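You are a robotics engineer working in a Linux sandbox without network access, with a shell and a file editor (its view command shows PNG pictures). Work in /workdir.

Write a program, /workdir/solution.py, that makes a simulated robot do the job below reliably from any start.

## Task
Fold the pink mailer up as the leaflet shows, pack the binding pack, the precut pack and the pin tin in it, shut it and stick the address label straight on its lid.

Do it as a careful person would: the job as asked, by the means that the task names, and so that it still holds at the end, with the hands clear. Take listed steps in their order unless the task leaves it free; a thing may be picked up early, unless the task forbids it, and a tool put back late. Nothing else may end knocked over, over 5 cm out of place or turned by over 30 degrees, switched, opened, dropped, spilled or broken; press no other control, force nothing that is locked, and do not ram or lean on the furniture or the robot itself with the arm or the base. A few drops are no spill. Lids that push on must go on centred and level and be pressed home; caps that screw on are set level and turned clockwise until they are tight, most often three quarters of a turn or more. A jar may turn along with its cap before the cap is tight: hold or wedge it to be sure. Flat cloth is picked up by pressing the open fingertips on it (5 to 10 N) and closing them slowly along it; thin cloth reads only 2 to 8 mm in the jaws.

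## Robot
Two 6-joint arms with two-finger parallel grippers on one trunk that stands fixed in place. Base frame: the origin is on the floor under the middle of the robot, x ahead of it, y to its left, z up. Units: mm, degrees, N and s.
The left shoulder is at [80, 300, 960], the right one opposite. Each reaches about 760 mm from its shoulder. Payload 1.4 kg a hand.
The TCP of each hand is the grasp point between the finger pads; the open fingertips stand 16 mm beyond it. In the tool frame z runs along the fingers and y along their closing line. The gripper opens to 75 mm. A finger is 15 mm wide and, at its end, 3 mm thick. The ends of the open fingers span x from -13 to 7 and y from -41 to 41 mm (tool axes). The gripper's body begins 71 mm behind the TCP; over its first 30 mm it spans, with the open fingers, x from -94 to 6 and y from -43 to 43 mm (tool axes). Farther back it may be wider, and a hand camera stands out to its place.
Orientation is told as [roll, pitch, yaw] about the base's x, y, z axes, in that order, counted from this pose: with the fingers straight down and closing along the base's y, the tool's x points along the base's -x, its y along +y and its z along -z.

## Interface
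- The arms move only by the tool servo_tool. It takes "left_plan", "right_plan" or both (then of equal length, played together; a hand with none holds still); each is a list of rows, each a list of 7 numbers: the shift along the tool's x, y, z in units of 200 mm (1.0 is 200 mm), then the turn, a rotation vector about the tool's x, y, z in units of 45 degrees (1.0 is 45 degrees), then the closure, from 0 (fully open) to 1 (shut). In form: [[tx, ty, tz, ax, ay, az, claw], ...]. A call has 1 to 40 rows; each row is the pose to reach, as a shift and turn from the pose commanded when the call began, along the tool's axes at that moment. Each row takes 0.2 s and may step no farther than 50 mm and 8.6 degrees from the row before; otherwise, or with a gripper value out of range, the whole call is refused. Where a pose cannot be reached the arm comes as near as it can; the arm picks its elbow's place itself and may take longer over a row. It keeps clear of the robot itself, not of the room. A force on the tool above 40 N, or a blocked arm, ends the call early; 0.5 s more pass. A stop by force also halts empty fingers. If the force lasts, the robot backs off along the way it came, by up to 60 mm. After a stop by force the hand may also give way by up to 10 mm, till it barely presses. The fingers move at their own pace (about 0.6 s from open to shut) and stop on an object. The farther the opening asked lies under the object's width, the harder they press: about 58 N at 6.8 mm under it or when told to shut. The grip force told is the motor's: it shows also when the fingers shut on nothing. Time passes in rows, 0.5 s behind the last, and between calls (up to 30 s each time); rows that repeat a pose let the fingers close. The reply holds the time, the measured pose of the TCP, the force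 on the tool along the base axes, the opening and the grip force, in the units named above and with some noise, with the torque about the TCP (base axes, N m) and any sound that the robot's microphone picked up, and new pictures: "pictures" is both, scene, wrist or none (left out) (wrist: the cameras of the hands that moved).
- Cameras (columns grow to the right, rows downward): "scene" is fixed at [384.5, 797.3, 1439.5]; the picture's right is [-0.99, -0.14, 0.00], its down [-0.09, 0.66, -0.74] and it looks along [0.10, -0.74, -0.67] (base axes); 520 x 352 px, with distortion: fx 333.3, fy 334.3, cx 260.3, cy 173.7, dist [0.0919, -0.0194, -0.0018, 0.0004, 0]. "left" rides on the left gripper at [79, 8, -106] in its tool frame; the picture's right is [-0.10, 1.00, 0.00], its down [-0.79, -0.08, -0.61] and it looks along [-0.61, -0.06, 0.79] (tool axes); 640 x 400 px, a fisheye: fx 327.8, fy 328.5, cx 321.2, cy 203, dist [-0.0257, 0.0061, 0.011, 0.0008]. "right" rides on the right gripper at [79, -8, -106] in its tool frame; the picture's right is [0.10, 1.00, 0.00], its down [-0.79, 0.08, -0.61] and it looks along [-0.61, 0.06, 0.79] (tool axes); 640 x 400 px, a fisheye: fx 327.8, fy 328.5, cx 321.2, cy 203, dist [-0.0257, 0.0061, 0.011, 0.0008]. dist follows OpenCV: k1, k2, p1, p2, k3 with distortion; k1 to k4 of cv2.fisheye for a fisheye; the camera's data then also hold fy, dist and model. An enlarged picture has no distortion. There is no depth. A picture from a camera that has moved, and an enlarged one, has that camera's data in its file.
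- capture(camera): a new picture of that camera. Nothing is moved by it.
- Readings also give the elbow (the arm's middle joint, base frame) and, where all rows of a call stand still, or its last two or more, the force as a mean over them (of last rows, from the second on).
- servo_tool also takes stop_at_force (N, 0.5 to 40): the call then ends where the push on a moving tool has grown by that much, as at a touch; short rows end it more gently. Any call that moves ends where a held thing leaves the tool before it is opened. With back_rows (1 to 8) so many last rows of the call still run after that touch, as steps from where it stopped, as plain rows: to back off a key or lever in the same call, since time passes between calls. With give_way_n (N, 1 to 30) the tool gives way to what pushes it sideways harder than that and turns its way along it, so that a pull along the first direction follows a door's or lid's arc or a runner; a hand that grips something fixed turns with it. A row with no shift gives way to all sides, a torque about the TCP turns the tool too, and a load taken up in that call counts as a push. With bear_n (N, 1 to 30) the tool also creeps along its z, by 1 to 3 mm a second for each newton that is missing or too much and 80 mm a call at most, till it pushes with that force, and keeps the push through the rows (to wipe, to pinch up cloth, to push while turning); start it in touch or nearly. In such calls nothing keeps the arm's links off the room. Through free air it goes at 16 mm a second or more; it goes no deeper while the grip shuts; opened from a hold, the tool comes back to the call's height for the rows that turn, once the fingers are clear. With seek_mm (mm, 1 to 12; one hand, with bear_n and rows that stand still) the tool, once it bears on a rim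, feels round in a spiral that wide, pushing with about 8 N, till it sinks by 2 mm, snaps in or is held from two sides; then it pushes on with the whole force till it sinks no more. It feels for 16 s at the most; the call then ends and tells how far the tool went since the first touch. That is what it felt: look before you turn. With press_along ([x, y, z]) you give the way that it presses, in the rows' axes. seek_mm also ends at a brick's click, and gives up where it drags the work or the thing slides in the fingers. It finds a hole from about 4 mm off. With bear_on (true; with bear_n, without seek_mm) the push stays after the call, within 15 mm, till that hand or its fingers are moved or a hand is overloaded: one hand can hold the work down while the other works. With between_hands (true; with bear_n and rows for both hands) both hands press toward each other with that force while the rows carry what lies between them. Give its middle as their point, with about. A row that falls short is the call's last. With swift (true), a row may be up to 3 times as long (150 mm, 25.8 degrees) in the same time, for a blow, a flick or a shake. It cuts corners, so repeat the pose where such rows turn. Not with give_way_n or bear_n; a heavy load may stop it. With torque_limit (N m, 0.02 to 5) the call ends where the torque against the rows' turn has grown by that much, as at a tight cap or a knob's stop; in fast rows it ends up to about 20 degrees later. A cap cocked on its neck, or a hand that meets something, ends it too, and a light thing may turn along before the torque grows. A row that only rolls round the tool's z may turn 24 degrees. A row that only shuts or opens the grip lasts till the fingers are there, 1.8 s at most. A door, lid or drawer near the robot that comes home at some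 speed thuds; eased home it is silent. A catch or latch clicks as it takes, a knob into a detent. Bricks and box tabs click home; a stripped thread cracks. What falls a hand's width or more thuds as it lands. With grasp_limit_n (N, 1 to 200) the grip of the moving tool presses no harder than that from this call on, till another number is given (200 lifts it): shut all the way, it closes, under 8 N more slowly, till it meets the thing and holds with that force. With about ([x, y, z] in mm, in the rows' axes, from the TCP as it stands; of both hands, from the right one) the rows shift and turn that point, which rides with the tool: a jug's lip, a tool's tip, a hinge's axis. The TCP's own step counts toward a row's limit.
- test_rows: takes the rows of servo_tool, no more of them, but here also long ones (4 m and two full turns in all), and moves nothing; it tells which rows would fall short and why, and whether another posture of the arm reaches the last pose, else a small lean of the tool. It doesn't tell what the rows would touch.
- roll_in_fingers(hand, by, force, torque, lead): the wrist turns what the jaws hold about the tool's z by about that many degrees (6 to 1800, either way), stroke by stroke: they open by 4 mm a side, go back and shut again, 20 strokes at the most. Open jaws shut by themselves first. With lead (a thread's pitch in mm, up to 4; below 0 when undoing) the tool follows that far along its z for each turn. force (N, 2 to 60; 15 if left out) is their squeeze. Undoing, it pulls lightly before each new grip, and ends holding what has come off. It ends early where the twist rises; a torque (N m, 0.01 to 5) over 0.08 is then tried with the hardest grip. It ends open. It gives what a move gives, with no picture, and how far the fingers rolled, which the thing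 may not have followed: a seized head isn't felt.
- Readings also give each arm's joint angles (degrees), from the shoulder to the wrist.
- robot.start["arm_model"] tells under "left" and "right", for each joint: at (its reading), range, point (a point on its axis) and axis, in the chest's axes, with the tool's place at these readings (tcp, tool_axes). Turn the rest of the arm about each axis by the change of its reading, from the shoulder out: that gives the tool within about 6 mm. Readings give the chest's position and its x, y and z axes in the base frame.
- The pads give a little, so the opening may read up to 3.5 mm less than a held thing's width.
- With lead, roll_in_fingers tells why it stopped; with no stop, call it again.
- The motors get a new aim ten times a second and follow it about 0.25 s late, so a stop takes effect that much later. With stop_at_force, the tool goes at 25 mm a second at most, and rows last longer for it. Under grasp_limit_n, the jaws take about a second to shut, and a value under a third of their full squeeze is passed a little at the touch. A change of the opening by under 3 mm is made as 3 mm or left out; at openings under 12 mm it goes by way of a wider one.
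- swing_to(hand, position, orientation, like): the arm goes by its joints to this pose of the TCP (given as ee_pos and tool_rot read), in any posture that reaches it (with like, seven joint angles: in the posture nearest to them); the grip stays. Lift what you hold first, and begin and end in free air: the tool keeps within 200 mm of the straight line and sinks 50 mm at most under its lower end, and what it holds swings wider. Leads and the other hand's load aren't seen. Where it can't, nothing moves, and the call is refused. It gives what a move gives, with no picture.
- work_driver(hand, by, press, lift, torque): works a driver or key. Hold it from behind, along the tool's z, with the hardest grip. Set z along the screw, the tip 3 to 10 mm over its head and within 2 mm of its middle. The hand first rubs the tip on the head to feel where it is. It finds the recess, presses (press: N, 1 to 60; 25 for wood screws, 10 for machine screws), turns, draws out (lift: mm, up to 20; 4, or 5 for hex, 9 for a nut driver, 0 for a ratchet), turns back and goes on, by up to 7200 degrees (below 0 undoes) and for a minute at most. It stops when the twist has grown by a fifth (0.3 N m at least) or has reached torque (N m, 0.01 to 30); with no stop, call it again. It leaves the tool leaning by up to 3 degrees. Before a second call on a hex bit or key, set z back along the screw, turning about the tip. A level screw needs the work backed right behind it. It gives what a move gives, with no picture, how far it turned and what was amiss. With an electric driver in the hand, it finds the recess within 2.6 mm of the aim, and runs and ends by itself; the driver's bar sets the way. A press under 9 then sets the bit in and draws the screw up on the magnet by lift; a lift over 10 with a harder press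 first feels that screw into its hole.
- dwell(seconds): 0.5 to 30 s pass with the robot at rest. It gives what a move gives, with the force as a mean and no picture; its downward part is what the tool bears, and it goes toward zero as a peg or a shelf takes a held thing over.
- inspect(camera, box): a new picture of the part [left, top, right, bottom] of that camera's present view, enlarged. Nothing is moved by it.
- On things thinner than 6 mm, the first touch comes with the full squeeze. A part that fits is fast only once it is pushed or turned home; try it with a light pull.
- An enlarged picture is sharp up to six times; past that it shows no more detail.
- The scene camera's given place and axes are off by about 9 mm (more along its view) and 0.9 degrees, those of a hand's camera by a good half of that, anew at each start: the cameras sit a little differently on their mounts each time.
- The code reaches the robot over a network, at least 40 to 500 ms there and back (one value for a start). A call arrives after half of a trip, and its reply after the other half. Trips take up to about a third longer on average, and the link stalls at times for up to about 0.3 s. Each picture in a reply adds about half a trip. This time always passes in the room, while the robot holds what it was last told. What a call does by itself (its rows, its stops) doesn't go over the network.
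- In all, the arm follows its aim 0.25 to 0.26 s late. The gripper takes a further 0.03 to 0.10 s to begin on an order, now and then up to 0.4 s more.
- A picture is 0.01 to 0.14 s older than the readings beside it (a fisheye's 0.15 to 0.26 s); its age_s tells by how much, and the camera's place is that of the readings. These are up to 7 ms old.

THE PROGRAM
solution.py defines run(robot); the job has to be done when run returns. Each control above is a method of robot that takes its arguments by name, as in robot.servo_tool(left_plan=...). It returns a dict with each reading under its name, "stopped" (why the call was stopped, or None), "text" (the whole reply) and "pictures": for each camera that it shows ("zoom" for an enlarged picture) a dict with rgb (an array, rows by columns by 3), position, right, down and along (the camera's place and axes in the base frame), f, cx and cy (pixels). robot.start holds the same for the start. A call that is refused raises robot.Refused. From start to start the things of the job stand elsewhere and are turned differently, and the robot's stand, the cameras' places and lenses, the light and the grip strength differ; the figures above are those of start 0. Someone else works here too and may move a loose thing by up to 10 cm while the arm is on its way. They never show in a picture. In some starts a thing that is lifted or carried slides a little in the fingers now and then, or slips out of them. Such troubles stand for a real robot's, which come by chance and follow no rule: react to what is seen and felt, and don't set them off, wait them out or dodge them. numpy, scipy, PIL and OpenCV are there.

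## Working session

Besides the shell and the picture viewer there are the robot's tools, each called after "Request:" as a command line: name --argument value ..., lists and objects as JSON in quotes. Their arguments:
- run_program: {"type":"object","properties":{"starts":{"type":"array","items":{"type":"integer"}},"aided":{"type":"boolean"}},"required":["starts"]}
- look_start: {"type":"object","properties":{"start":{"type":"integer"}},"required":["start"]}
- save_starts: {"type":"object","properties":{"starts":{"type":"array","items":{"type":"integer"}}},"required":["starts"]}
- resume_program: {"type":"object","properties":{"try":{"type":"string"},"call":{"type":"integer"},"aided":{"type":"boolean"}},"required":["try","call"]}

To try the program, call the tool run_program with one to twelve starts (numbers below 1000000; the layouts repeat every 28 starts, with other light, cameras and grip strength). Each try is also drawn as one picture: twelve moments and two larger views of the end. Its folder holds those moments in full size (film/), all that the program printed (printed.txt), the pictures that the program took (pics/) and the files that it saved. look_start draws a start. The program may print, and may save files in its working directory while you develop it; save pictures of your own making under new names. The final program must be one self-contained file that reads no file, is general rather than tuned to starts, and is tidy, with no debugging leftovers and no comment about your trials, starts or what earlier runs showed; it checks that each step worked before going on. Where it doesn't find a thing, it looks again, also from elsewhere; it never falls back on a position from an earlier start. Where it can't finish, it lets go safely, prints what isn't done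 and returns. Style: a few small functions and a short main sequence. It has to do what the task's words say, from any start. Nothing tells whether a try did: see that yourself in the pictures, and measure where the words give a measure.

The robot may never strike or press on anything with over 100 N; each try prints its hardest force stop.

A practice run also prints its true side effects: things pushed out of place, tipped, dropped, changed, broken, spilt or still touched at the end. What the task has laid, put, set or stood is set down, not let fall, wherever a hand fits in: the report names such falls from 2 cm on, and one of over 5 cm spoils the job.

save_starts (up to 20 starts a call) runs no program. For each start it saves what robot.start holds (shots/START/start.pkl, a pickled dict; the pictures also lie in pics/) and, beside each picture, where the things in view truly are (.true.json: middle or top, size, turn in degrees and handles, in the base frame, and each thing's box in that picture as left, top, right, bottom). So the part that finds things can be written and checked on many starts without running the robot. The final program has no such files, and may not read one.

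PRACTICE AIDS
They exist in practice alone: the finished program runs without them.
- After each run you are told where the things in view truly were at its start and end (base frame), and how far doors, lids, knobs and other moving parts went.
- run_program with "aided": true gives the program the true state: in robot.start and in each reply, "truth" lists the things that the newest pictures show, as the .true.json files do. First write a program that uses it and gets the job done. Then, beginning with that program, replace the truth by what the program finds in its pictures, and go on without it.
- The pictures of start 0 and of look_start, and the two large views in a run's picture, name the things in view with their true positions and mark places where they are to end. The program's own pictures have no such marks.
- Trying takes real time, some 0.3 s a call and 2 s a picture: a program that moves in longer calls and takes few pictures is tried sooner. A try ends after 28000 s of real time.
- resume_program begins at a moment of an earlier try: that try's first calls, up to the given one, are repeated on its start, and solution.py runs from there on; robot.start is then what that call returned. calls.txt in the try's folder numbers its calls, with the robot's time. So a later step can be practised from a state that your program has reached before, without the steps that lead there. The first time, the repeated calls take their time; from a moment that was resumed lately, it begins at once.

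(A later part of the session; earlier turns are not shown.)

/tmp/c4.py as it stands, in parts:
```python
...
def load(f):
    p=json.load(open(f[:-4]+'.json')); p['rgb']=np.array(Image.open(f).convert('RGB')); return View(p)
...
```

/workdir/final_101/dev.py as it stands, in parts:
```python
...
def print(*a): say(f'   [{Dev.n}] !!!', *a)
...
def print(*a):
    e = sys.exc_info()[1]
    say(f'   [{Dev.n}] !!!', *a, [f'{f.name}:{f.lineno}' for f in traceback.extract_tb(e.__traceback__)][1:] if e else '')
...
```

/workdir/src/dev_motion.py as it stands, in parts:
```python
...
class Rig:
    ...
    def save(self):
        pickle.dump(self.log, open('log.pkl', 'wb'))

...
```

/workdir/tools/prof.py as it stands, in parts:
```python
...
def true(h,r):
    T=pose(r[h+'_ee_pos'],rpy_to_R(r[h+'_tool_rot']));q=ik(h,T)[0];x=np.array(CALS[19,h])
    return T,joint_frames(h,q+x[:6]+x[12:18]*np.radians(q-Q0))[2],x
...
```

```bash
cd /workdir && cat final/a_math.py && cat final/e_view.py && cat tools/off.py tools/final.sh && ls runs/101_start189 runs/101_start189/pics
```

```text
"""Folds a flat mailer into a box, packs it, shuts it and labels it.

Lengths are in mm, angles in degrees and forces in N. A pose is a 4 x 4 matrix. The mailer's own frame has its
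origin under the middle of its floor, u to its right and v towards its lid.
"""
import contextlib
import functools
import itertools

import cv2
import numpy as np
from scipy.optimize import least_squares
from scipy.spatial import cKDTree
from scipy.spatial.transform import Rotation

TABLE = 740.0
FEEDER, LID = 75, 62  # the heights of the label's feeder and of the shut box
LID_SLOPE = 2  # the shut lid falls towards the front
X, Y, UP = XYZ = np.eye(3)
EYE = np.eye(4)
DOWN = np.diag([-1.0, 1.0, -1.0])


class Failed(Exception):
    """A step did not work."""


# ---------------------------------------------------------------- poses

def vec(*a):
    return np.array(a, float)


def norm(v):
    return np.linalg.norm(v, axis=-1)


def unit(v):
    return np.asarray(v, float) / np.maximum(norm(v), 1e-9)[..., None]


def sin(deg):
    return np.sin(np.radians(deg))


def cos(deg):
    return np.cos(np.radians(deg))


def heading(v):
    return np.degrees(np.arctan2(v[..., 1], v[..., 0]))


def wrapped(deg, period=360):
    return (deg + period / 2) % period - period / 2


def rot(axis, deg):
    x, y, z = axis
    K = np.array([[0, -z, y], [z, 0, -x], [-y, x, 0]])
    deg = np.asarray(deg, float)[..., None, None]
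    return XYZ + sin(deg) * K + (1 - cos(deg)) * (K @ K)


def rotvec(R):
    return np.degrees(Rotation.from_matrix(R).as_rotvec())


def pose(p=(0, 0, 0), R=XYZ):
    p = np.asarray(p, float)
    T = np.zeros(np.broadcast_shapes(p.shape[:-1], R.shape[:-2]) + (4, 4))
    T[..., :3, :3], T[..., :3, 3], T[..., 3, 3] = R, p, 1
    return T


def nudge(x):
    """The pose that shifts by x[:3] and turns by the rotation vector x[3:]."""
    return pose(x[..., :3], Rotation.from_rotvec(np.radians(x[..., 3:6])).as_matrix())


def change(A, B):
    """The nudge that leads from pose A to pose B."""
    D = inv(A) @ B
    return np.concatenate([D[..., :3, 3], rotvec(D[..., :3, :3])], -1)


def inv(T):
    return np.linalg.inv(T)


def apply(T, p):
    p = np.asarray(p, float)
    if p.ndim == 1:
        return T[..., :3, :3] @ p + T[..., :3, 3]
    return p @ np.swapaxes(T[..., :3, :3], -1, -2) + T[..., None, :3, 3]


def about(p, axis, deg):
    R = rot(axis, deg)
    return pose(p - R @ np.asarray(p, float), R)


def lying(x, y, yaw):
    """The pose of a thing on the table."""
    return pose(np.stack(np.broadcast_arrays(x, y, TABLE), -1), rot(UP, yaw))


def yaw_of(T):
    return heading(T[..., :2, 0])


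def between(A, B, t, centre=(0, 0, 0)):
    """Part of the way from A to B, with the given point on a straight line."""
    C = pose(centre)
    return A @ C @ nudge(np.multiply.outer(t, change(A @ C, B @ C))) @ inv(C)


def lifted(T, height):
    return pose(np.multiply.outer(height, UP)) @ T


def backed(T, way):
    return T @ pose(np.multiply.outer(way, -UP))


def grid(*ranges):
    return np.stack(np.meshgrid(*ranges, indexing='ij'), -1).reshape(-1, len(ranges))


# ---------------------------------------------------------------- pictures

def camera_pose(picture):
    u, _, vt = np.linalg.svd(np.column_stack([picture['right'], picture['down'], picture['along']]))
    return pose(picture['position'], u @ vt)


class View:
    """A picture with its lens; T is the camera's pose."""

    def __init__(self, picture):
        self.rgb, self.T = picture['rgb'], camera_pose(picture)
        self.focus = vec(picture['f'], picture.get('fy') or picture['f'])
        self.centre = vec(picture['cx'], picture['cy'])
        self.fisheye = picture.get('model') == 'fisheye'
        self.lens = picture.get('dist', np.zeros(5))

    def project(self, points):
        p = (points - self.T[:3, 3]) @ self.T[:3, :3]
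        k = self.lens
        if self.fisheye:
            angle = np.arctan2(norm(p[..., :2]), p[..., 2])
            xy = unit(p[..., :2]) * (angle * np.polyval([*k[3::-1], 1], np.minimum(angle ** 2, 1.8)))[..., None]
        else:
            xy = p[..., :2] / np.maximum(p[..., 2:], 1)
            r2 = np.minimum((xy ** 2).sum(-1, keepdims=True), 2)
            xy = xy * (np.polyval([k[4], k[1], k[0], 1], r2) + 2 * xy @ [[k[3]], [k[2]]]) + r2 * (k[3], k[2])
        return np.float32(xy * self.focus + self.centre)

    def sample(self, image, pixels, outside=0):
        """The image's values at these pixels (an array of rows of them)."""
        return cv2.remap(image, pixels, None, cv2.INTER_LINEAR, borderValue=outside)

    def develop(self, tint, hands):
        """Takes the colour cast out, and marks what is pink, what the arms leave clear and what is not dark either."""
        self.colour = cv2.GaussianBlur(np.float32(self.rgb / tint), (0, 0), 0.7)
        self.light = self.colour.mean(2)
        self.red, self.blue = ((self.colour[..., k] - self.colour[..., 1]) / (self.light + 20) for k in (0, 2))
        self.pink = np.min([self.red + self.blue, 4 * self.blue + 0.25, 2.5 * self.red], 0)
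        self.pink[washed_out(self.colour * tint, self.pink > PINK) & (self.pink < 2 * PINK)] = 2 * PINK
        self.bright = np.percentile(self.light, 80)
        self.clear = np.ones(self.light.shape, np.float32)
        for hand in hands:
            self.hide(hand.balls(hand.joints())[-8:], RADII[-8:])
        lit = self.light > np.where(self.pink > PINK, 0.2, 0.4) * self.bright
        self.open = self.clear * cv2.erode(np.float32(lit), np.ones((3, 3)))
        return self

    def hide(self, balls, radii):
        away = norm(balls - self.T[:3, 3])
        ahead = (balls - self.T[:3, 3]) @ self.T[:3, 2] > np.maximum(0.3 * away, 2 * radii)
        pixels, sizes = np.int32(self.project(balls)).tolist(), self.focus[0] * (2.4 * radii + 8) / away
        for k in np.flatnonzero(ahead[1:] & ahead[:-1]):
            cv2.line(self.clear, pixels[k], pixels[k + 1], 0, int(sizes[k:k + 2].max()))

    def plan(self, image, points):
        """The image's values at a grid of points; 0 where they are not in view."""
        return self.sample(image, self.project(points))


def washed_out(rgb, pink):
    """Card whose red is cut off by glare: a little brighter than what still shows pink, and alike in blue and green."""
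    red, green, blue = np.moveaxis(rgb, 2, 0)
    cut_off = (red > 251) & (green < 249)
    known = cut_off & pink
    if known.sum() < 500:
        return known
    alike = blue - green > np.percentile((blue - green)[known], 30) - 8
    return cut_off & alike & (green < np.percentile(green[known], 90) + 32)


def tint_of(rgb):
    """The colour cast of a picture, from its bright and nearly grey parts."""
    pixels = cv2.blur(np.float32(rgb), (3, 3))[::4, ::4].reshape(-1, 3) + 4
    red, _, blue = np.log(pixels / pixels[:, 1:2]).T
    grey = (pixels[:, 1] > 90) & (pixels.max(1) < 250) & (red + blue < 0.1) & (abs(red - 0.1) < 0.2) & (blue > -0.4)
    if grey.sum() < 50:
        return vec(1.1, 1, 0.9)
    return np.exp([np.median(red[grey]), 0, np.percentile(blue[grey], 65)])


def photograph(rig, camera, reply):
    """The reply's picture, from where the camera truly is."""
    view = View(next(iter(reply['pictures'].values())))
    if camera == 'scene':
        view.T = rig.scene.T @ nudge(rig.scene_flaws) @ inv(rig.scene.T) @ view.T
    else:
        hand = getattr(rig, camera)
        view.T = hand.pose() @ hand.camera @ nudge(hand.flaws[6:12])
    return view.develop(rig.tints.setdefault(camera, tint_of(view.rgb)), rig.hands)


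def hand_view(hand):
    hand.move(hand.target(), hold=2)
    return photograph(hand.rig, hand.name, hand.rig.call('capture', camera=hand.name))


def scene_view(rig, points=None):
    """The scene camera's picture, enlarged about these points if any are given."""
    if points is None:
        return photograph(rig, 'scene', rig.call('capture', camera='scene'))
    pixels, size = rig.scene.project(points), rig.scene.rgb.shape[1::-1]
    low, high = np.clip(pixels.min(0) - 20, 0, np.subtract(size, 60)), np.clip(pixels.max(0) + 20, 60, size)
    return photograph(rig, 'scene', rig.call('inspect', camera='scene', box=np.int32([*low, *high]).tolist()))

# offline helpers: rebuild rigs / views from a run folder
import sys, builtins, pickle, glob, os, json; sys.path.insert(0,"/workdir")
import solution as S
from solution import *
print=builtins.print
from PIL import Image
exec(open('/workdir/tools/truths.py').read())
np.set_printoptions(precision=2,suppress=True,linewidth=200)
def rdir(run,start): return f'/workdir/runs/{run:03d}_start{start}'
def pic(d,n):
    log=pickle.load(open(d+'/log.pkl','rb'))[0]; ns=[e[0] for e in log if e[1] in('capture','inspect')]
    fs=sorted(glob.glob(f'{d}/pics/*.png'),key=lambda f:int(os.path.basename(f).split('_')[0]))
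    f=fs[ns.index(n)-len(ns)]
    p=json.load(open(f[:-4]+'.json')); p['rgb']=np.array(Image.open(f).convert('RGB'))
    return p
def fresh_rig(start):
    class R: pass
    R.start=pickle.load(open(f'/workdir/shots/{start}/start.pkl','rb'))
    return Rig(R)
def state(run,start,n):
    u=Unpickler(open(f'{rdir(run,start)}/state{n}.pkl','rb')); u.robot=None
    s=u.load(); upgrade(s[0]); return s
def shots(run,start,rig,lo=0,hi=1e9):
    d=rdir(run,start); log=pickle.load(open(d+'/log.pkl','rb'))[0]
    for n,tool,kw,r,aims in log:
        if 'left_ee_pos' in r: rig.reply=r
        if tool in('capture','inspect') and lo<=n<=hi:
            yield n,kw['camera'],S._photograph(rig,kw['camera'],{'pictures':{'p':pic(d,n)}}),r
def overlay(v,edges=None,scale=1):
    im=v.rgb.copy(); im[v.open<.5]=im[v.open<.5]*.6+(0,0,70)
    im=cv2.resize(im,None,fx=scale,fy=scale)
    if edges is not None and len(edges.index):
        for p,f,o in zip(v.project(edges.points),edges.found,edges.outer):
            cv2.circle(im,np.int32((p+.5)*scale).tolist(),1,((0,255,0) if o else (0,255,255)) if f else ((255,0,0) if o else (255,160,0)),-1)
    return im[::-1,::-1].copy() if v.fisheye else im
def sheet(ims,cols,scale=1,name='a'):
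    ims=[cv2.resize(i,None,fx=scale,fy=scale,interpolation=cv2.INTER_AREA) for i in ims]
    h=max(i.shape[0] for i in ims);w=max(i.shape[1] for i in ims)
    M=np.zeros((h*((len(ims)+cols-1)//cols),w*min(cols,len(ims)),3),np.uint8)
    for k,i in enumerate(ims): M[k//cols*h:k//cols*h+i.shape[0],k%cols*w:k%cols*w+i.shape[1]]=i
    Image.fromarray(M).save(f'/workdir/view/{name}.png')
def tagged(im,t):
    cv2.putText(im,str(t),(3,16),0,.55,(255,255,0),2); return im
def states(run,s): return sorted(int(f.split('state')[1][:-4]) for f in glob.glob(rdir(run,s)+'/state*.pkl'))
def px(p): return np.int32(np.c_[(650-p[...,1].ravel()),(900-p[...,0].ravel())]*0.37)
def dots(im,p,c):
    for a in px(p): cv2.circle(im,a.tolist(),1,c,-1)
def hand_cloud(gap=0):
    P=[]
    for z in np.arange(18,-52,-3.):
        lo=np.interp(-z,(-18,35,48),(-5,-55,-94)); th=np.interp(-z,(-18,4,28,50),(3,6.5,14,22))
        P+=[(x,s*(gap/2+y),z) for x in np.linspace(lo,7,int((7-lo)/8)+2) for y in (0,th if True else 0) for s in (1,-1)]
    P+=[(x,y,z) for x in np.linspace(-96,6,10) for y in np.linspace(-43,43,7) for z in (-58,-82)]
    P+=[(-44+28*cos(a),28*sin(a),z) for a in range(0,360,30) for z in (-90,-110,-130,-150,-180)]
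    P+=[(x,y,z) for x in (64,79,94) for y in (-20,0,20) for z in (-100,-130)]+[(x,0,-110) for x in (0,20,40)]
    return np.array(P)
#!/bin/bash
# clean build: final parts without the dev hooks
cd /workdir; cat final/[a-z]_*.py | grep -vE '^\s*note_(tip|peak|look|label)\(' > solution.py; python3 tools/lint.py; python3 -c "import solution"; grep -n "note_\|Dev\b\|truth" solution.py; wc -l solution.py
runs/101_start189:
calls.txt
film
film.png
pics
printed.txt
solution.py

runs/101_start189/pics:
000_left.json
000_left.png
000_right.json
000_right.png
000_scene.json
000_scene.png
007_scene.json
007_scene.png
012_left.json
012_left.png
016_zoom.json
016_zoom.png
021_left.json
021_left.png
026_left.json
026_left.png
031_left.json
031_left.png
036_left.json
036_left.png
041_left.json
041_left.png
046_left.json
046_left.png
053_left.json
053_left.png
058_left.json
058_left.png
063_left.json
063_left.png
068_left.json
068_left.png
073_left.json
073_left.png
079_left.json
079_left.png
087_right.json
087_right.png
091_right.json
091_right.png
096_right.json
096_right.png
101_right.json
101_right.png
105_right.json
105_right.png
110_right.json
110_right.png
115_right.json
115_right.png
120_right.json
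120_right.png
124_right.json
124_right.png
129_right.json
129_right.png
133_right.json
133_right.png
138_right.json
138_right.png
141_zoom.json
141_zoom.png
149_scene.json
149_scene.png
153_left.json
153_left.png
157_zoom.json
157_zoom.png
161_left.json
161_left.png
166_left.json
166_left.png
170_left.json
170_left.png
175_left.json
175_left.png
181_left.json
181_left.png
185_left.json
185_left.png
189_left.json
189_left.png
195_left.json
195_left.png
199_left.json
199_left.png
204_left.json
204_left.png
208_left.json
208_left.png
214_left.json
214_left.png
221_right.json
221_right.png
225_right.json
225_right.png
229_right.json
229_right.png
233_right.json
233_right.png
238_right.json
238_right.png
242_right.json
242_right.png
246_right.json
246_right.png
251_right.json
251_right.png
255_right.json
255_right.png
259_right.json
259_right.png
263_right.json
263_right.png
268_right.json
268_right.png
271_zoom.json
271_zoom.png
280_scene.json
280_scene.png
284_left.json
284_left.png
287_zoom.json
287_zoom.png
292_left.json
292_left.png
296_left.json
296_left.png
300_left.json
300_left.png
304_left.json
304_left.png
310_left.json
310_left.png
314_left.json
314_left.png
318_left.json
318_left.png
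324_left.json
324_left.png
328_left.json
328_left.png
332_left.json
332_left.png
336_left.json
336_left.png
342_left.json
342_left.png
348_right.json
348_right.png
352_right.json
352_right.png
357_right.json
357_right.png
361_right.json
361_right.png
365_right.json
365_right.png
369_right.json
369_right.png
373_right.json
373_right.png
378_right.json
378_right.png
382_right.json
382_right.png
386_right.json
386_right.png
390_right.json
390_right.png
394_right.json
394_right.png
397_zoom.json
397_zoom.png
405_scene.json
405_scene.png
409_left.json
409_left.png
412_zoom.json
412_zoom.png
416_left.json
416_left.png
420_left.json
420_left.png
425_left.json
425_left.png
429_left.json
429_left.png
434_left.json
434_left.png
438_left.json
438_left.png
442_left.json
442_left.png
448_left.json
448_left.png
452_left.json
452_left.png
456_left.json
456_left.png
460_left.json
460_left.png
466_left.json
466_left.png
472_right.json
472_right.png
476_right.json
476_right.png
480_right.json
480_right.png
484_right.json
484_right.png
489_right.json
489_right.png
493_right.json
493_right.png
497_right.json
497_right.png
501_right.json
501_right.png
505_right.json
505_right.png
509_right.json
509_right.png
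514_right.json
514_right.png
518_right.json
518_right.png
522_zoom.json
522_zoom.png
531_scene.json
531_scene.png
535_left.json
535_left.png
538_zoom.json
538_zoom.png
542_left.json
542_left.png
546_left.json
546_left.png
550_left.json
550_left.png
554_left.json
554_left.png
560_left.json
560_left.png
564_left.json
564_left.png
568_left.json
568_left.png
573_left.json
573_left.png
577_left.json
577_left.png
581_left.json
581_left.png
586_left.json
586_left.png
591_left.json
591_left.png
597_right.json
597_right.png
601_right.json
601_right.png
605_right.json
605_right.png
609_right.json
609_right.png
614_right.json
614_right.png
618_right.json
618_right.png
622_right.json
622_right.png
626_right.json
626_right.png
631_right.json
631_right.png
635_right.json
635_right.png
639_right.json
639_right.png
643_right.json
643_right.png
647_zoom.json
647_zoom.png
656_scene.json
656_scene.png
660_left.json
660_left.png
663_zoom.json
663_zoom.png
667_left.json
667_left.png
671_left.json
671_left.png
675_left.json
675_left.png
679_left.json
679_left.png
684_left.json
684_left.png
689_left.json
689_left.png
693_left.json
693_left.png
698_left.json
698_left.png
702_left.json
702_left.png
706_left.json
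706_left.png
710_left.json
710_left.png
715_left.json
715_left.png
722_right.json
722_right.png
726_right.json
726_right.png
730_right.json
730_right.png
734_right.json
734_right.png
738_right.json
738_right.png
742_right.json
742_right.png
746_right.json
746_right.png
750_right.json
750_right.png
754_right.json
754_right.png
758_right.json
758_right.png
763_right.json
763_right.png
767_right.json
767_right.png
770_zoom.json
770_zoom.png
```

```bash
cd /workdir && python3 -c "
from PIL import Image
a=Image.open('runs/101_start189/pics/000_scene.png').convert('RGB').resize((1040,704));b=Image.open('runs/101_start189/pics/007_scene.png').convert('RGB').resize((1040,704))
M=Image.new('RGB',(1040,1408));M.paste(a,(0,0));M.paste(b,(0,704));M.save('view/c.png')"; sed -n 160,215p final/f_see.py; grep -n "scene_view\|rig.scene" final/[a-z]_*.py
```

```text
    return [NAMES.index(name) for name in kept[1:]]


def look(rig, *hands):
    """Brings what is known of the lying mailer up to date, with the scene camera and these hands' cameras."""
    box = rig.box
    doubts = {name: box.doubts.get(name, 1.5) for name in box.free if name in box.doubts or abs(box.angles[name]) > 5}
    views = [scene_view(rig, box.points())] + [hand_view(hand) for hand in hands]
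    seen = Estimate(views, box.M, box.angles, LYING_SPREAD, doubts)
    if seen.agreement < 0.7 or seen.seen < 40:
        views += [scene_view(rig)] + [hand_view(hand) for hand in rig.hands if hand not in hands and not hand.rests()]
        if seen.agreement < 0.55 or seen.seen < 40:
            views += [view for hand in rig.hands if hand.rests() and not hand.load for view in glances(hand, 1)]
        guesses = box.M, search_mailer(views, box.angles, box.M, 120, 36)
        seen = max((Estimate(views, M, box.angles, LYING_SPREAD, doubts) for M in guesses), key=lambda e: e.seen)
    if seen.agreement < 0.8:
        anew = Estimate(views, lying(*seen.M[:2, 3], yaw_of(seen.M)), seen.angles, LYING_SPREAD,
                        dict.fromkeys(box.free, 3), suspects=box.free)
        seen = anew if anew.seen > 1.1 * seen.seen and anew.agreement > seen.agreement + 0.08 else seen
    if seen.agreement < 0.45 or seen.seen < 30:
        raise Failed('the mailer does not look as it should')
    M = lying(*seen.M[:2, 3], yaw_of(seen.M))
    for hand in rig.hands:
        if hand.hold:
            hand.grip = inv(M) @ box.M @ hand.grip
    box.M, box.angles = M, seen.angles
    box.doubts = {name: doubt for name, doubt in seen.doubts.items() if doubt > 1.5}
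    note_look(rig, seen)


def look_from(hand, load=0):
    """Looks from where a free hand stands; if too little shows, takes the arm aside for a look, and back."""
    T, gap = hand.target(), hand.gap
    try:
        look(hand.rig, hand)
    except Failed:
        hand.travel(hand.home, gap, load)
        look(hand.rig)
        hand.travel(T, gap, load)
final/e_view.py:87:        view.T = rig.scene.T @ nudge(rig.scene_flaws) @ inv(rig.scene.T) @ view.T
final/e_view.py:99:def scene_view(rig, points=None):
final/e_view.py:103:    pixels, size = rig.scene.project(points), rig.scene.rgb.shape[1::-1]
final/f_see.py:167:    views = [scene_view(rig, box.points())] + [hand_view(hand) for hand in hands]
final/f_see.py:170:        views += [scene_view(rig)] + [hand_view(hand) for hand in rig.hands if hand not in hands and not hand.rests()]
final/g_calibrate.py:34:        rig.left.flaws, rig.right.flaws, rig.scene_flaws, rig.trunk_flaws, place = np.split(x, (18, 36, 42, 45))
final/g_calibrate.py:40:        cameras = np.tile(rig.scene.T @ nudge(rig.scene_flaws), (len(q), 1, 1))
final/g_calibrate.py:46:    start = np.r_[rig.left.flaws, rig.right.flaws, rig.scene_flaws, rig.trunk_flaws, rig.box.M[:2, 3], yaw_of(rig.box.M)]
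final/g_calibrate.py:87:    yield scene_view(rig)
final/g_calibrate.py:124:    sight_blank(rig, scene_view(rig, rig.box.points()), None, 0.7)
final/g_calibrate.py:126:    again = Estimate([scene_view(rig, rig.box.points())], rig.box.M, FLAT, (1, 1, 0.5, 0.1, 0.1, 0.3), {}, 5)
final/l_walls.py:89:        views = [scene_view(rig, rig.box.points()), hand_view(rig.right)]
```

View /workdir/view/c.png

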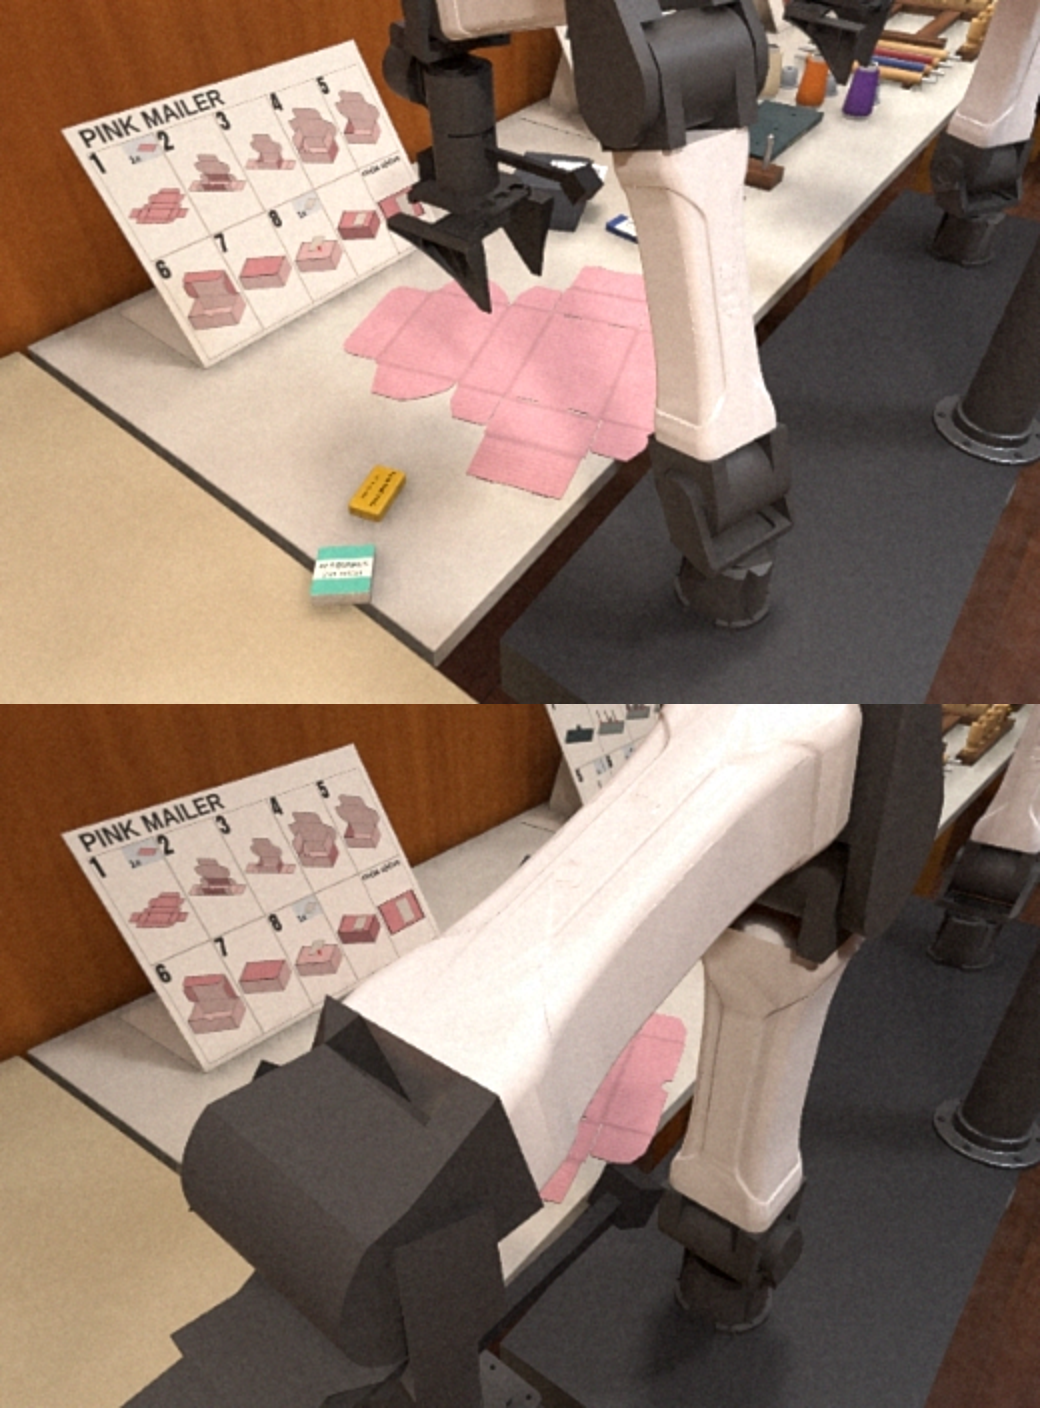

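View /workdir/runs/101_start189/film.png

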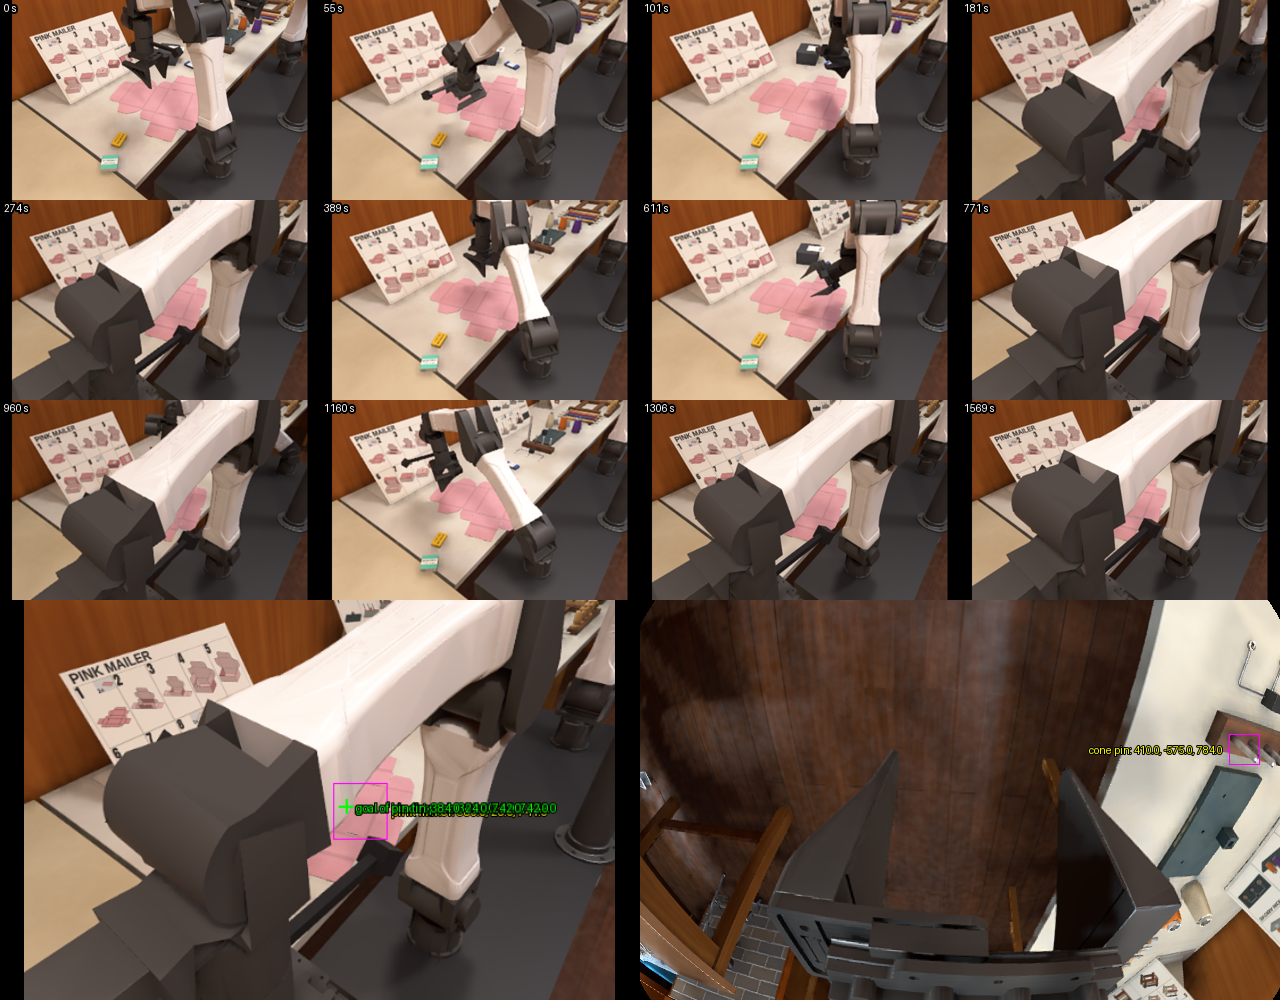

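```bash
cd /workdir && ls shots | wc -l && python3 - <<'E'
import glob,json,collections,pickle,numpy as np
f=glob.glob('shots/393/pics/*.true.json'); print(f); print(json.dumps(json.load(open(f[0])))[:700])
eyes=[]
for p in glob.glob('shots/*/start.pkl'):
    s=pickle.load(open(p,'rb')); eyes.append((int(p.split('/')[1]),*s['pictures']['scene']['position']))
eyes=np.array(sorted(eyes)); np.set_printoptions(suppress=True,precision=0,linewidth=150)
print(len(eyes)); print(eyes[np.argsort(eyes[:,1])[:24]]); print(eyes.min(0),eyes.max(0))
E
```

```text
130
['shots/393/pics/000_scene.true.json', 'shots/393/pics/000_right.true.json', 'shots/393/pics/000_left.true.json']
{"time_s": 0.0, "things": [{"name": "pink mailer", "centre": [480.0, 1.0, 741.0], "size": [186.0, 117.0, 2.0], "yaw": 49.0, "tilt": 0, "foot_top_z": [740.0, 742.0], "box": [226, 145, 286, 195]}, {"name": "binding pack", "centre": [279.0, -338.0, 748.0], "size": [80.0, 40.0, 16.0], "yaw": 44.0, "tilt": 0, "foot_top_z": [740.0, 756.0], "box": [249, 281, 282, 329]}, {"name": "pink mailer inside", "top": [477.0, 3.0, 742.0], "size": [147.0, 91.0], "yaw": 49.0}, {"name": "precut pack", "centre": [478.0, 221.0, 748.0], "size": [52.0, 52.0, 17.0], "yaw": -22.0, "tilt": 0, "foot_top_z": [740.0, 757.0], "box": [201, 118, 223, 135]}, {"name": "pin tin", "centre": [502.0, 303.0, 748.0], "size": [60.0, 
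130
[[  369.  -420.  1061.  1853.]
 [  324.  -336.  -760.  1636.]
 [  307.  -285. -1205.  1847.]
 [    3.  -214.  1023.  2026.]
 [  344.  -195.  1251.  1741.]
 [  316.  -153.  1156.  1897.]
 [  386.  -130. -1312.  1770.]
 [  303.   -60.   887.  2065.]
 [  326.   -31.   799.  1641.]
 [   10.   -21. -1034.  1537.]
 [  328.   -13.  -962.  1631.]
 [  391.    -2. -1378.  1789.]
 [  305.     3.  1312.  1836.]
 [  337.     5. -1012.  1626.]
 [  393.     5.  -754.  1360.]
 [  387.     6.  -986.  1634.]
 [  382.    28.  -789.  1869.]
 [  309.    32.  -711.  1428.]
 [  329.    38.   708.  1414.]
 [  330.    40.   654.  1377.]
 [  392.    56.  -282.  1560.]
 [  354.    57.   850.  1627.]
 [  311.    62.  -657.  1384.]
 [  166.    66.   693.  1386.]]
[    0.  -420. -1378.  1319.] [ 399.  424. 1339. 2065.]
```

```bash
cd /workdir && python3 - <<'E'
import glob,json,numpy as np
seen={}
for f in glob.glob('shots/*/pics/*.true.json'):
    n=int(f.split('/')[1])
    for t in json.load(open(f))['things']:
        c=t.get('centre') or t.get('top')
        if c is None: continue
        top=t.get('foot_top_z',[0,c[2]])[1]
        r=np.hypot(*t['size'][:2])/2 if 'size' in t and len(t['size'])>1 else 0
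        if c[0]-r<250 and top>800: seen[(n%28,t['name'])]=(c,t.get('size'),top)
for k in sorted(seen): print(k,seen[k])
E
python3 - <<'E'
from PIL import Image
ns=[369,324,307,3,344,316,386,303,326,393,309,330]
M=Image.new('RGB',(520*3,352*4))
for i,n in enumerate(ns): M.paste(Image.open(f'/workdir/shots/{n}/pics/000_scene.png').convert('RGB'),(i%3*520,i//3*352))
M.save('/workdir/view/c.png')
E
```

```text
(no output)
```

View /workdir/view/c.png

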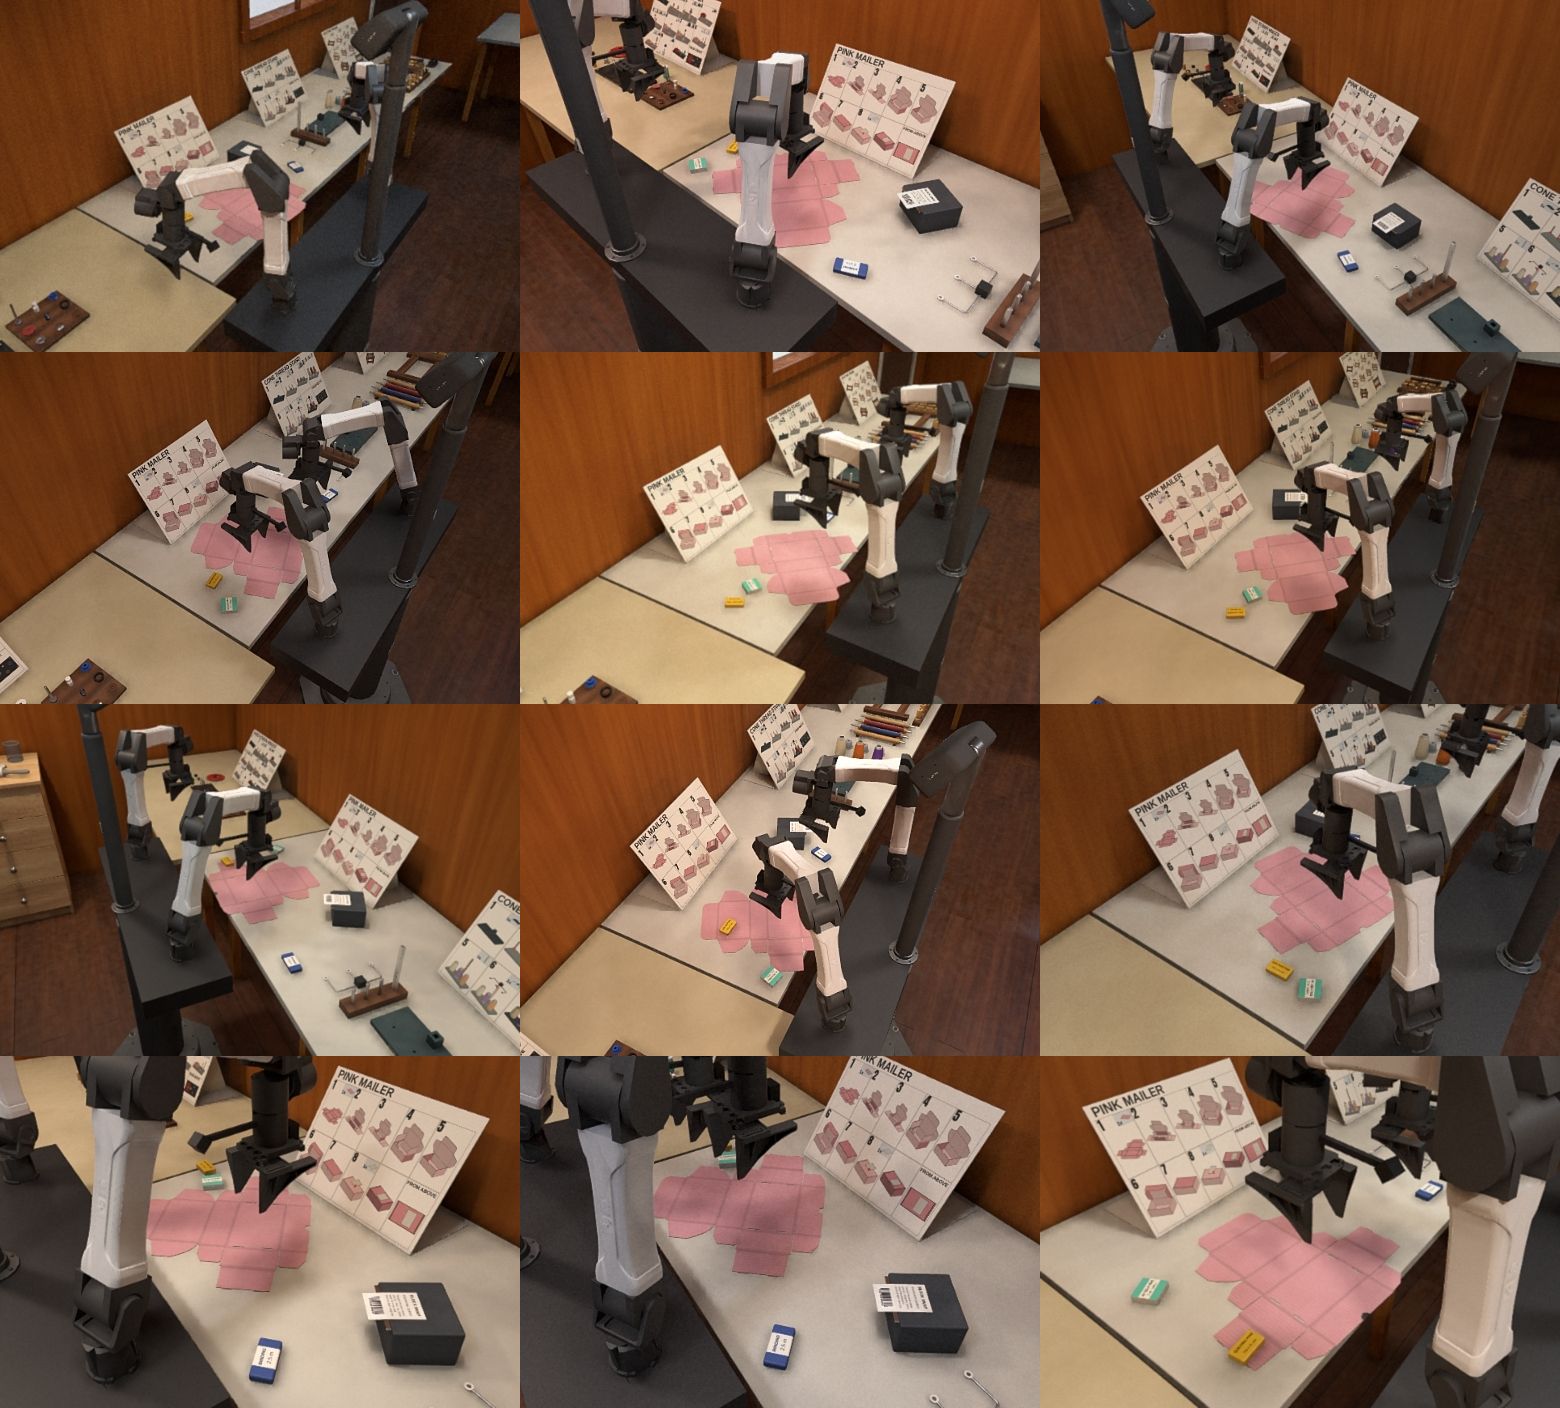

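```bash
cd /workdir && cat runs/101_start182/printed.txt; sed -n 265,310p runs/101_start182/calls.txt | cut -c1-200; ls runs/101_start182/pics | grep png | tr '\n' ' ' | cut -c1-1500; cat tools/pick.py
```

```text
the binding pack is not between the fingers
stopped in row 4 (left hand): the force on the tool passed its limit at 49 N (the readings are from after the stop); the commanded pose is now the measured one
The mailer is packed, shut and labelled.
265 559.6 s servo_tool
266 562.1 s servo_tool
267 564.9 s servo_tool
268 567.7 s servo_tool
269 570.2 s servo_tool
270 571.6 s servo_tool
271 573.8 s servo_tool
272 574.8 s swing_to
273 575.8 s swing_to
274 576.0 s inspect
275 579.4 s servo_tool
276 580.3 s swing_to
277 583.1 s servo_tool
278 584.1 s swing_to
279 585.8 s servo_tool
280 587.8 s servo_tool
281 590.0 s servo_tool
282 592.8 s servo_tool
283 595.5 s servo_tool
284 598.3 s servo_tool
285 601.1 s servo_tool
286 603.8 s servo_tool
287 606.6 s servo_tool
288 609.4 s servo_tool
289 612.1 s servo_tool
290 614.3 s servo_tool
291 615.7 s servo_tool
292 616.9 s servo_tool
293 618.0 s servo_tool
294 619.4 s servo_tool
295 621.2 s servo_tool
296 622.4 s servo_tool
297 623.4 s swing_to
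298 625.1 s servo_tool
299 626.7 s servo_tool
300 627.7 s swing_to
301 636.1 s servo_tool
302 637.0 s swing_to
303 645.2 s servo_tool
304 646.2 s swing_to
305 646.5 s inspect
306 646.9 s capture
307 654.1 s servo_tool
308 655.1 s swing_to
309 656.5 s servo_tool
310 656.7 s capture
000_left.png 000_right.png 000_scene.png 007_scene.png 008_zoom.png 013_left.png 018_left.png 023_left.png 028_left.png 033_left.png 038_left.png 043_left.png 048_left.png 053_left.png 058_left.png 064_left.png 069_left.png 077_right.png 082_right.png 087_right.png 092_right.png 097_right.png 1018_zoom.png 101_right.png 1021_zoom.png 1023_left.png 1025_left.png 1028_scene.png 1032_right.png 1036_right.png 1045_zoom.png 1047_right.png 1050_zoom.png 1052_left.png 1056_left.png 107_right.png 1081_zoom.png 1083_left.png 1103_zoom.png 1106_zoom.png 1108_left.png 1110_left.png 112_right.png 116_right.png 121_right.png 125_right.png 130_right.png 134_zoom.png 135_scene.png 139_left.png 144_left.png 150_left.png 157_right.png 161_right.png 167_right.png 170_scene.png 174_right.png 182_right.png 198_zoom.png 203_right.png 208_right.png 227_right.png 233_left.png 248_left.png 252_left.png 270_left.png 271_zoom.png 272_zoom.png 299_zoom.png 315_zoom.png 348_zoom.png 349_scene.png 353_left.png 359_right.png 363_zoom.png 364_zoom.png 385_zoom.png 386_scene.png 388_left.png 390_right.png 404_zoom.png 421_zoom.png 429_zoom.png 431_left.png 434_right.png 442_zoom.png 444_right.png 453_zoom.png 455_left.png 457_right.png 484_zoom.png 486_left.png 488_right.png 493_zoom.png 495_right.png 509_zoom.png 511_right.png 518_zoom.png 569_zoom.png 571_left.png 574_zoom.png 576_left.png 594_zoom.png 596_left.png 617_zoom.png 619_left.png 651_zoom.png 653_left.png 656_zoom.png 658_left.png 672_zoom.png 
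import glob,os,cv2,sys,numpy as np
d,out=sys.argv[1:3]; want=[int(a) for a in sys.argv[3:]]
fs=sorted(glob.glob(f'/workdir/runs/{d}/pics/*.png'),key=lambda f:int(os.path.basename(f).split('_')[0]))
if not want: print(' '.join(os.path.basename(f)[:-4] for f in fs)); sys.exit()
ims=[]
for f in [f for f in fs if int(os.path.basename(f).split('_')[0]) in want]:
    im=cv2.imread(f); s=min(400/im.shape[1],280/im.shape[0]); im=cv2.resize(im,None,fx=s,fy=s,interpolation=cv2.INTER_AREA)
    c=np.zeros((280,400,3),np.uint8); c[:im.shape[0],:im.shape[1]]=im; cv2.putText(c,os.path.basename(f),(3,16),0,.55,(0,255,255),2); ims.append(c)
while len(ims)%4: ims.append(ims[0]*0)
cv2.imwrite(f'/workdir/view/{out}.png',np.vstack([np.hstack(ims[i:i+4]) for i in range(0,len(ims),4)]))
```

```bash
cd /workdir && python3 tools/pick.py 101_start182 c 272 299 315 348 349 353 359 363 364 385 386 388
```

```text
(no output)
```

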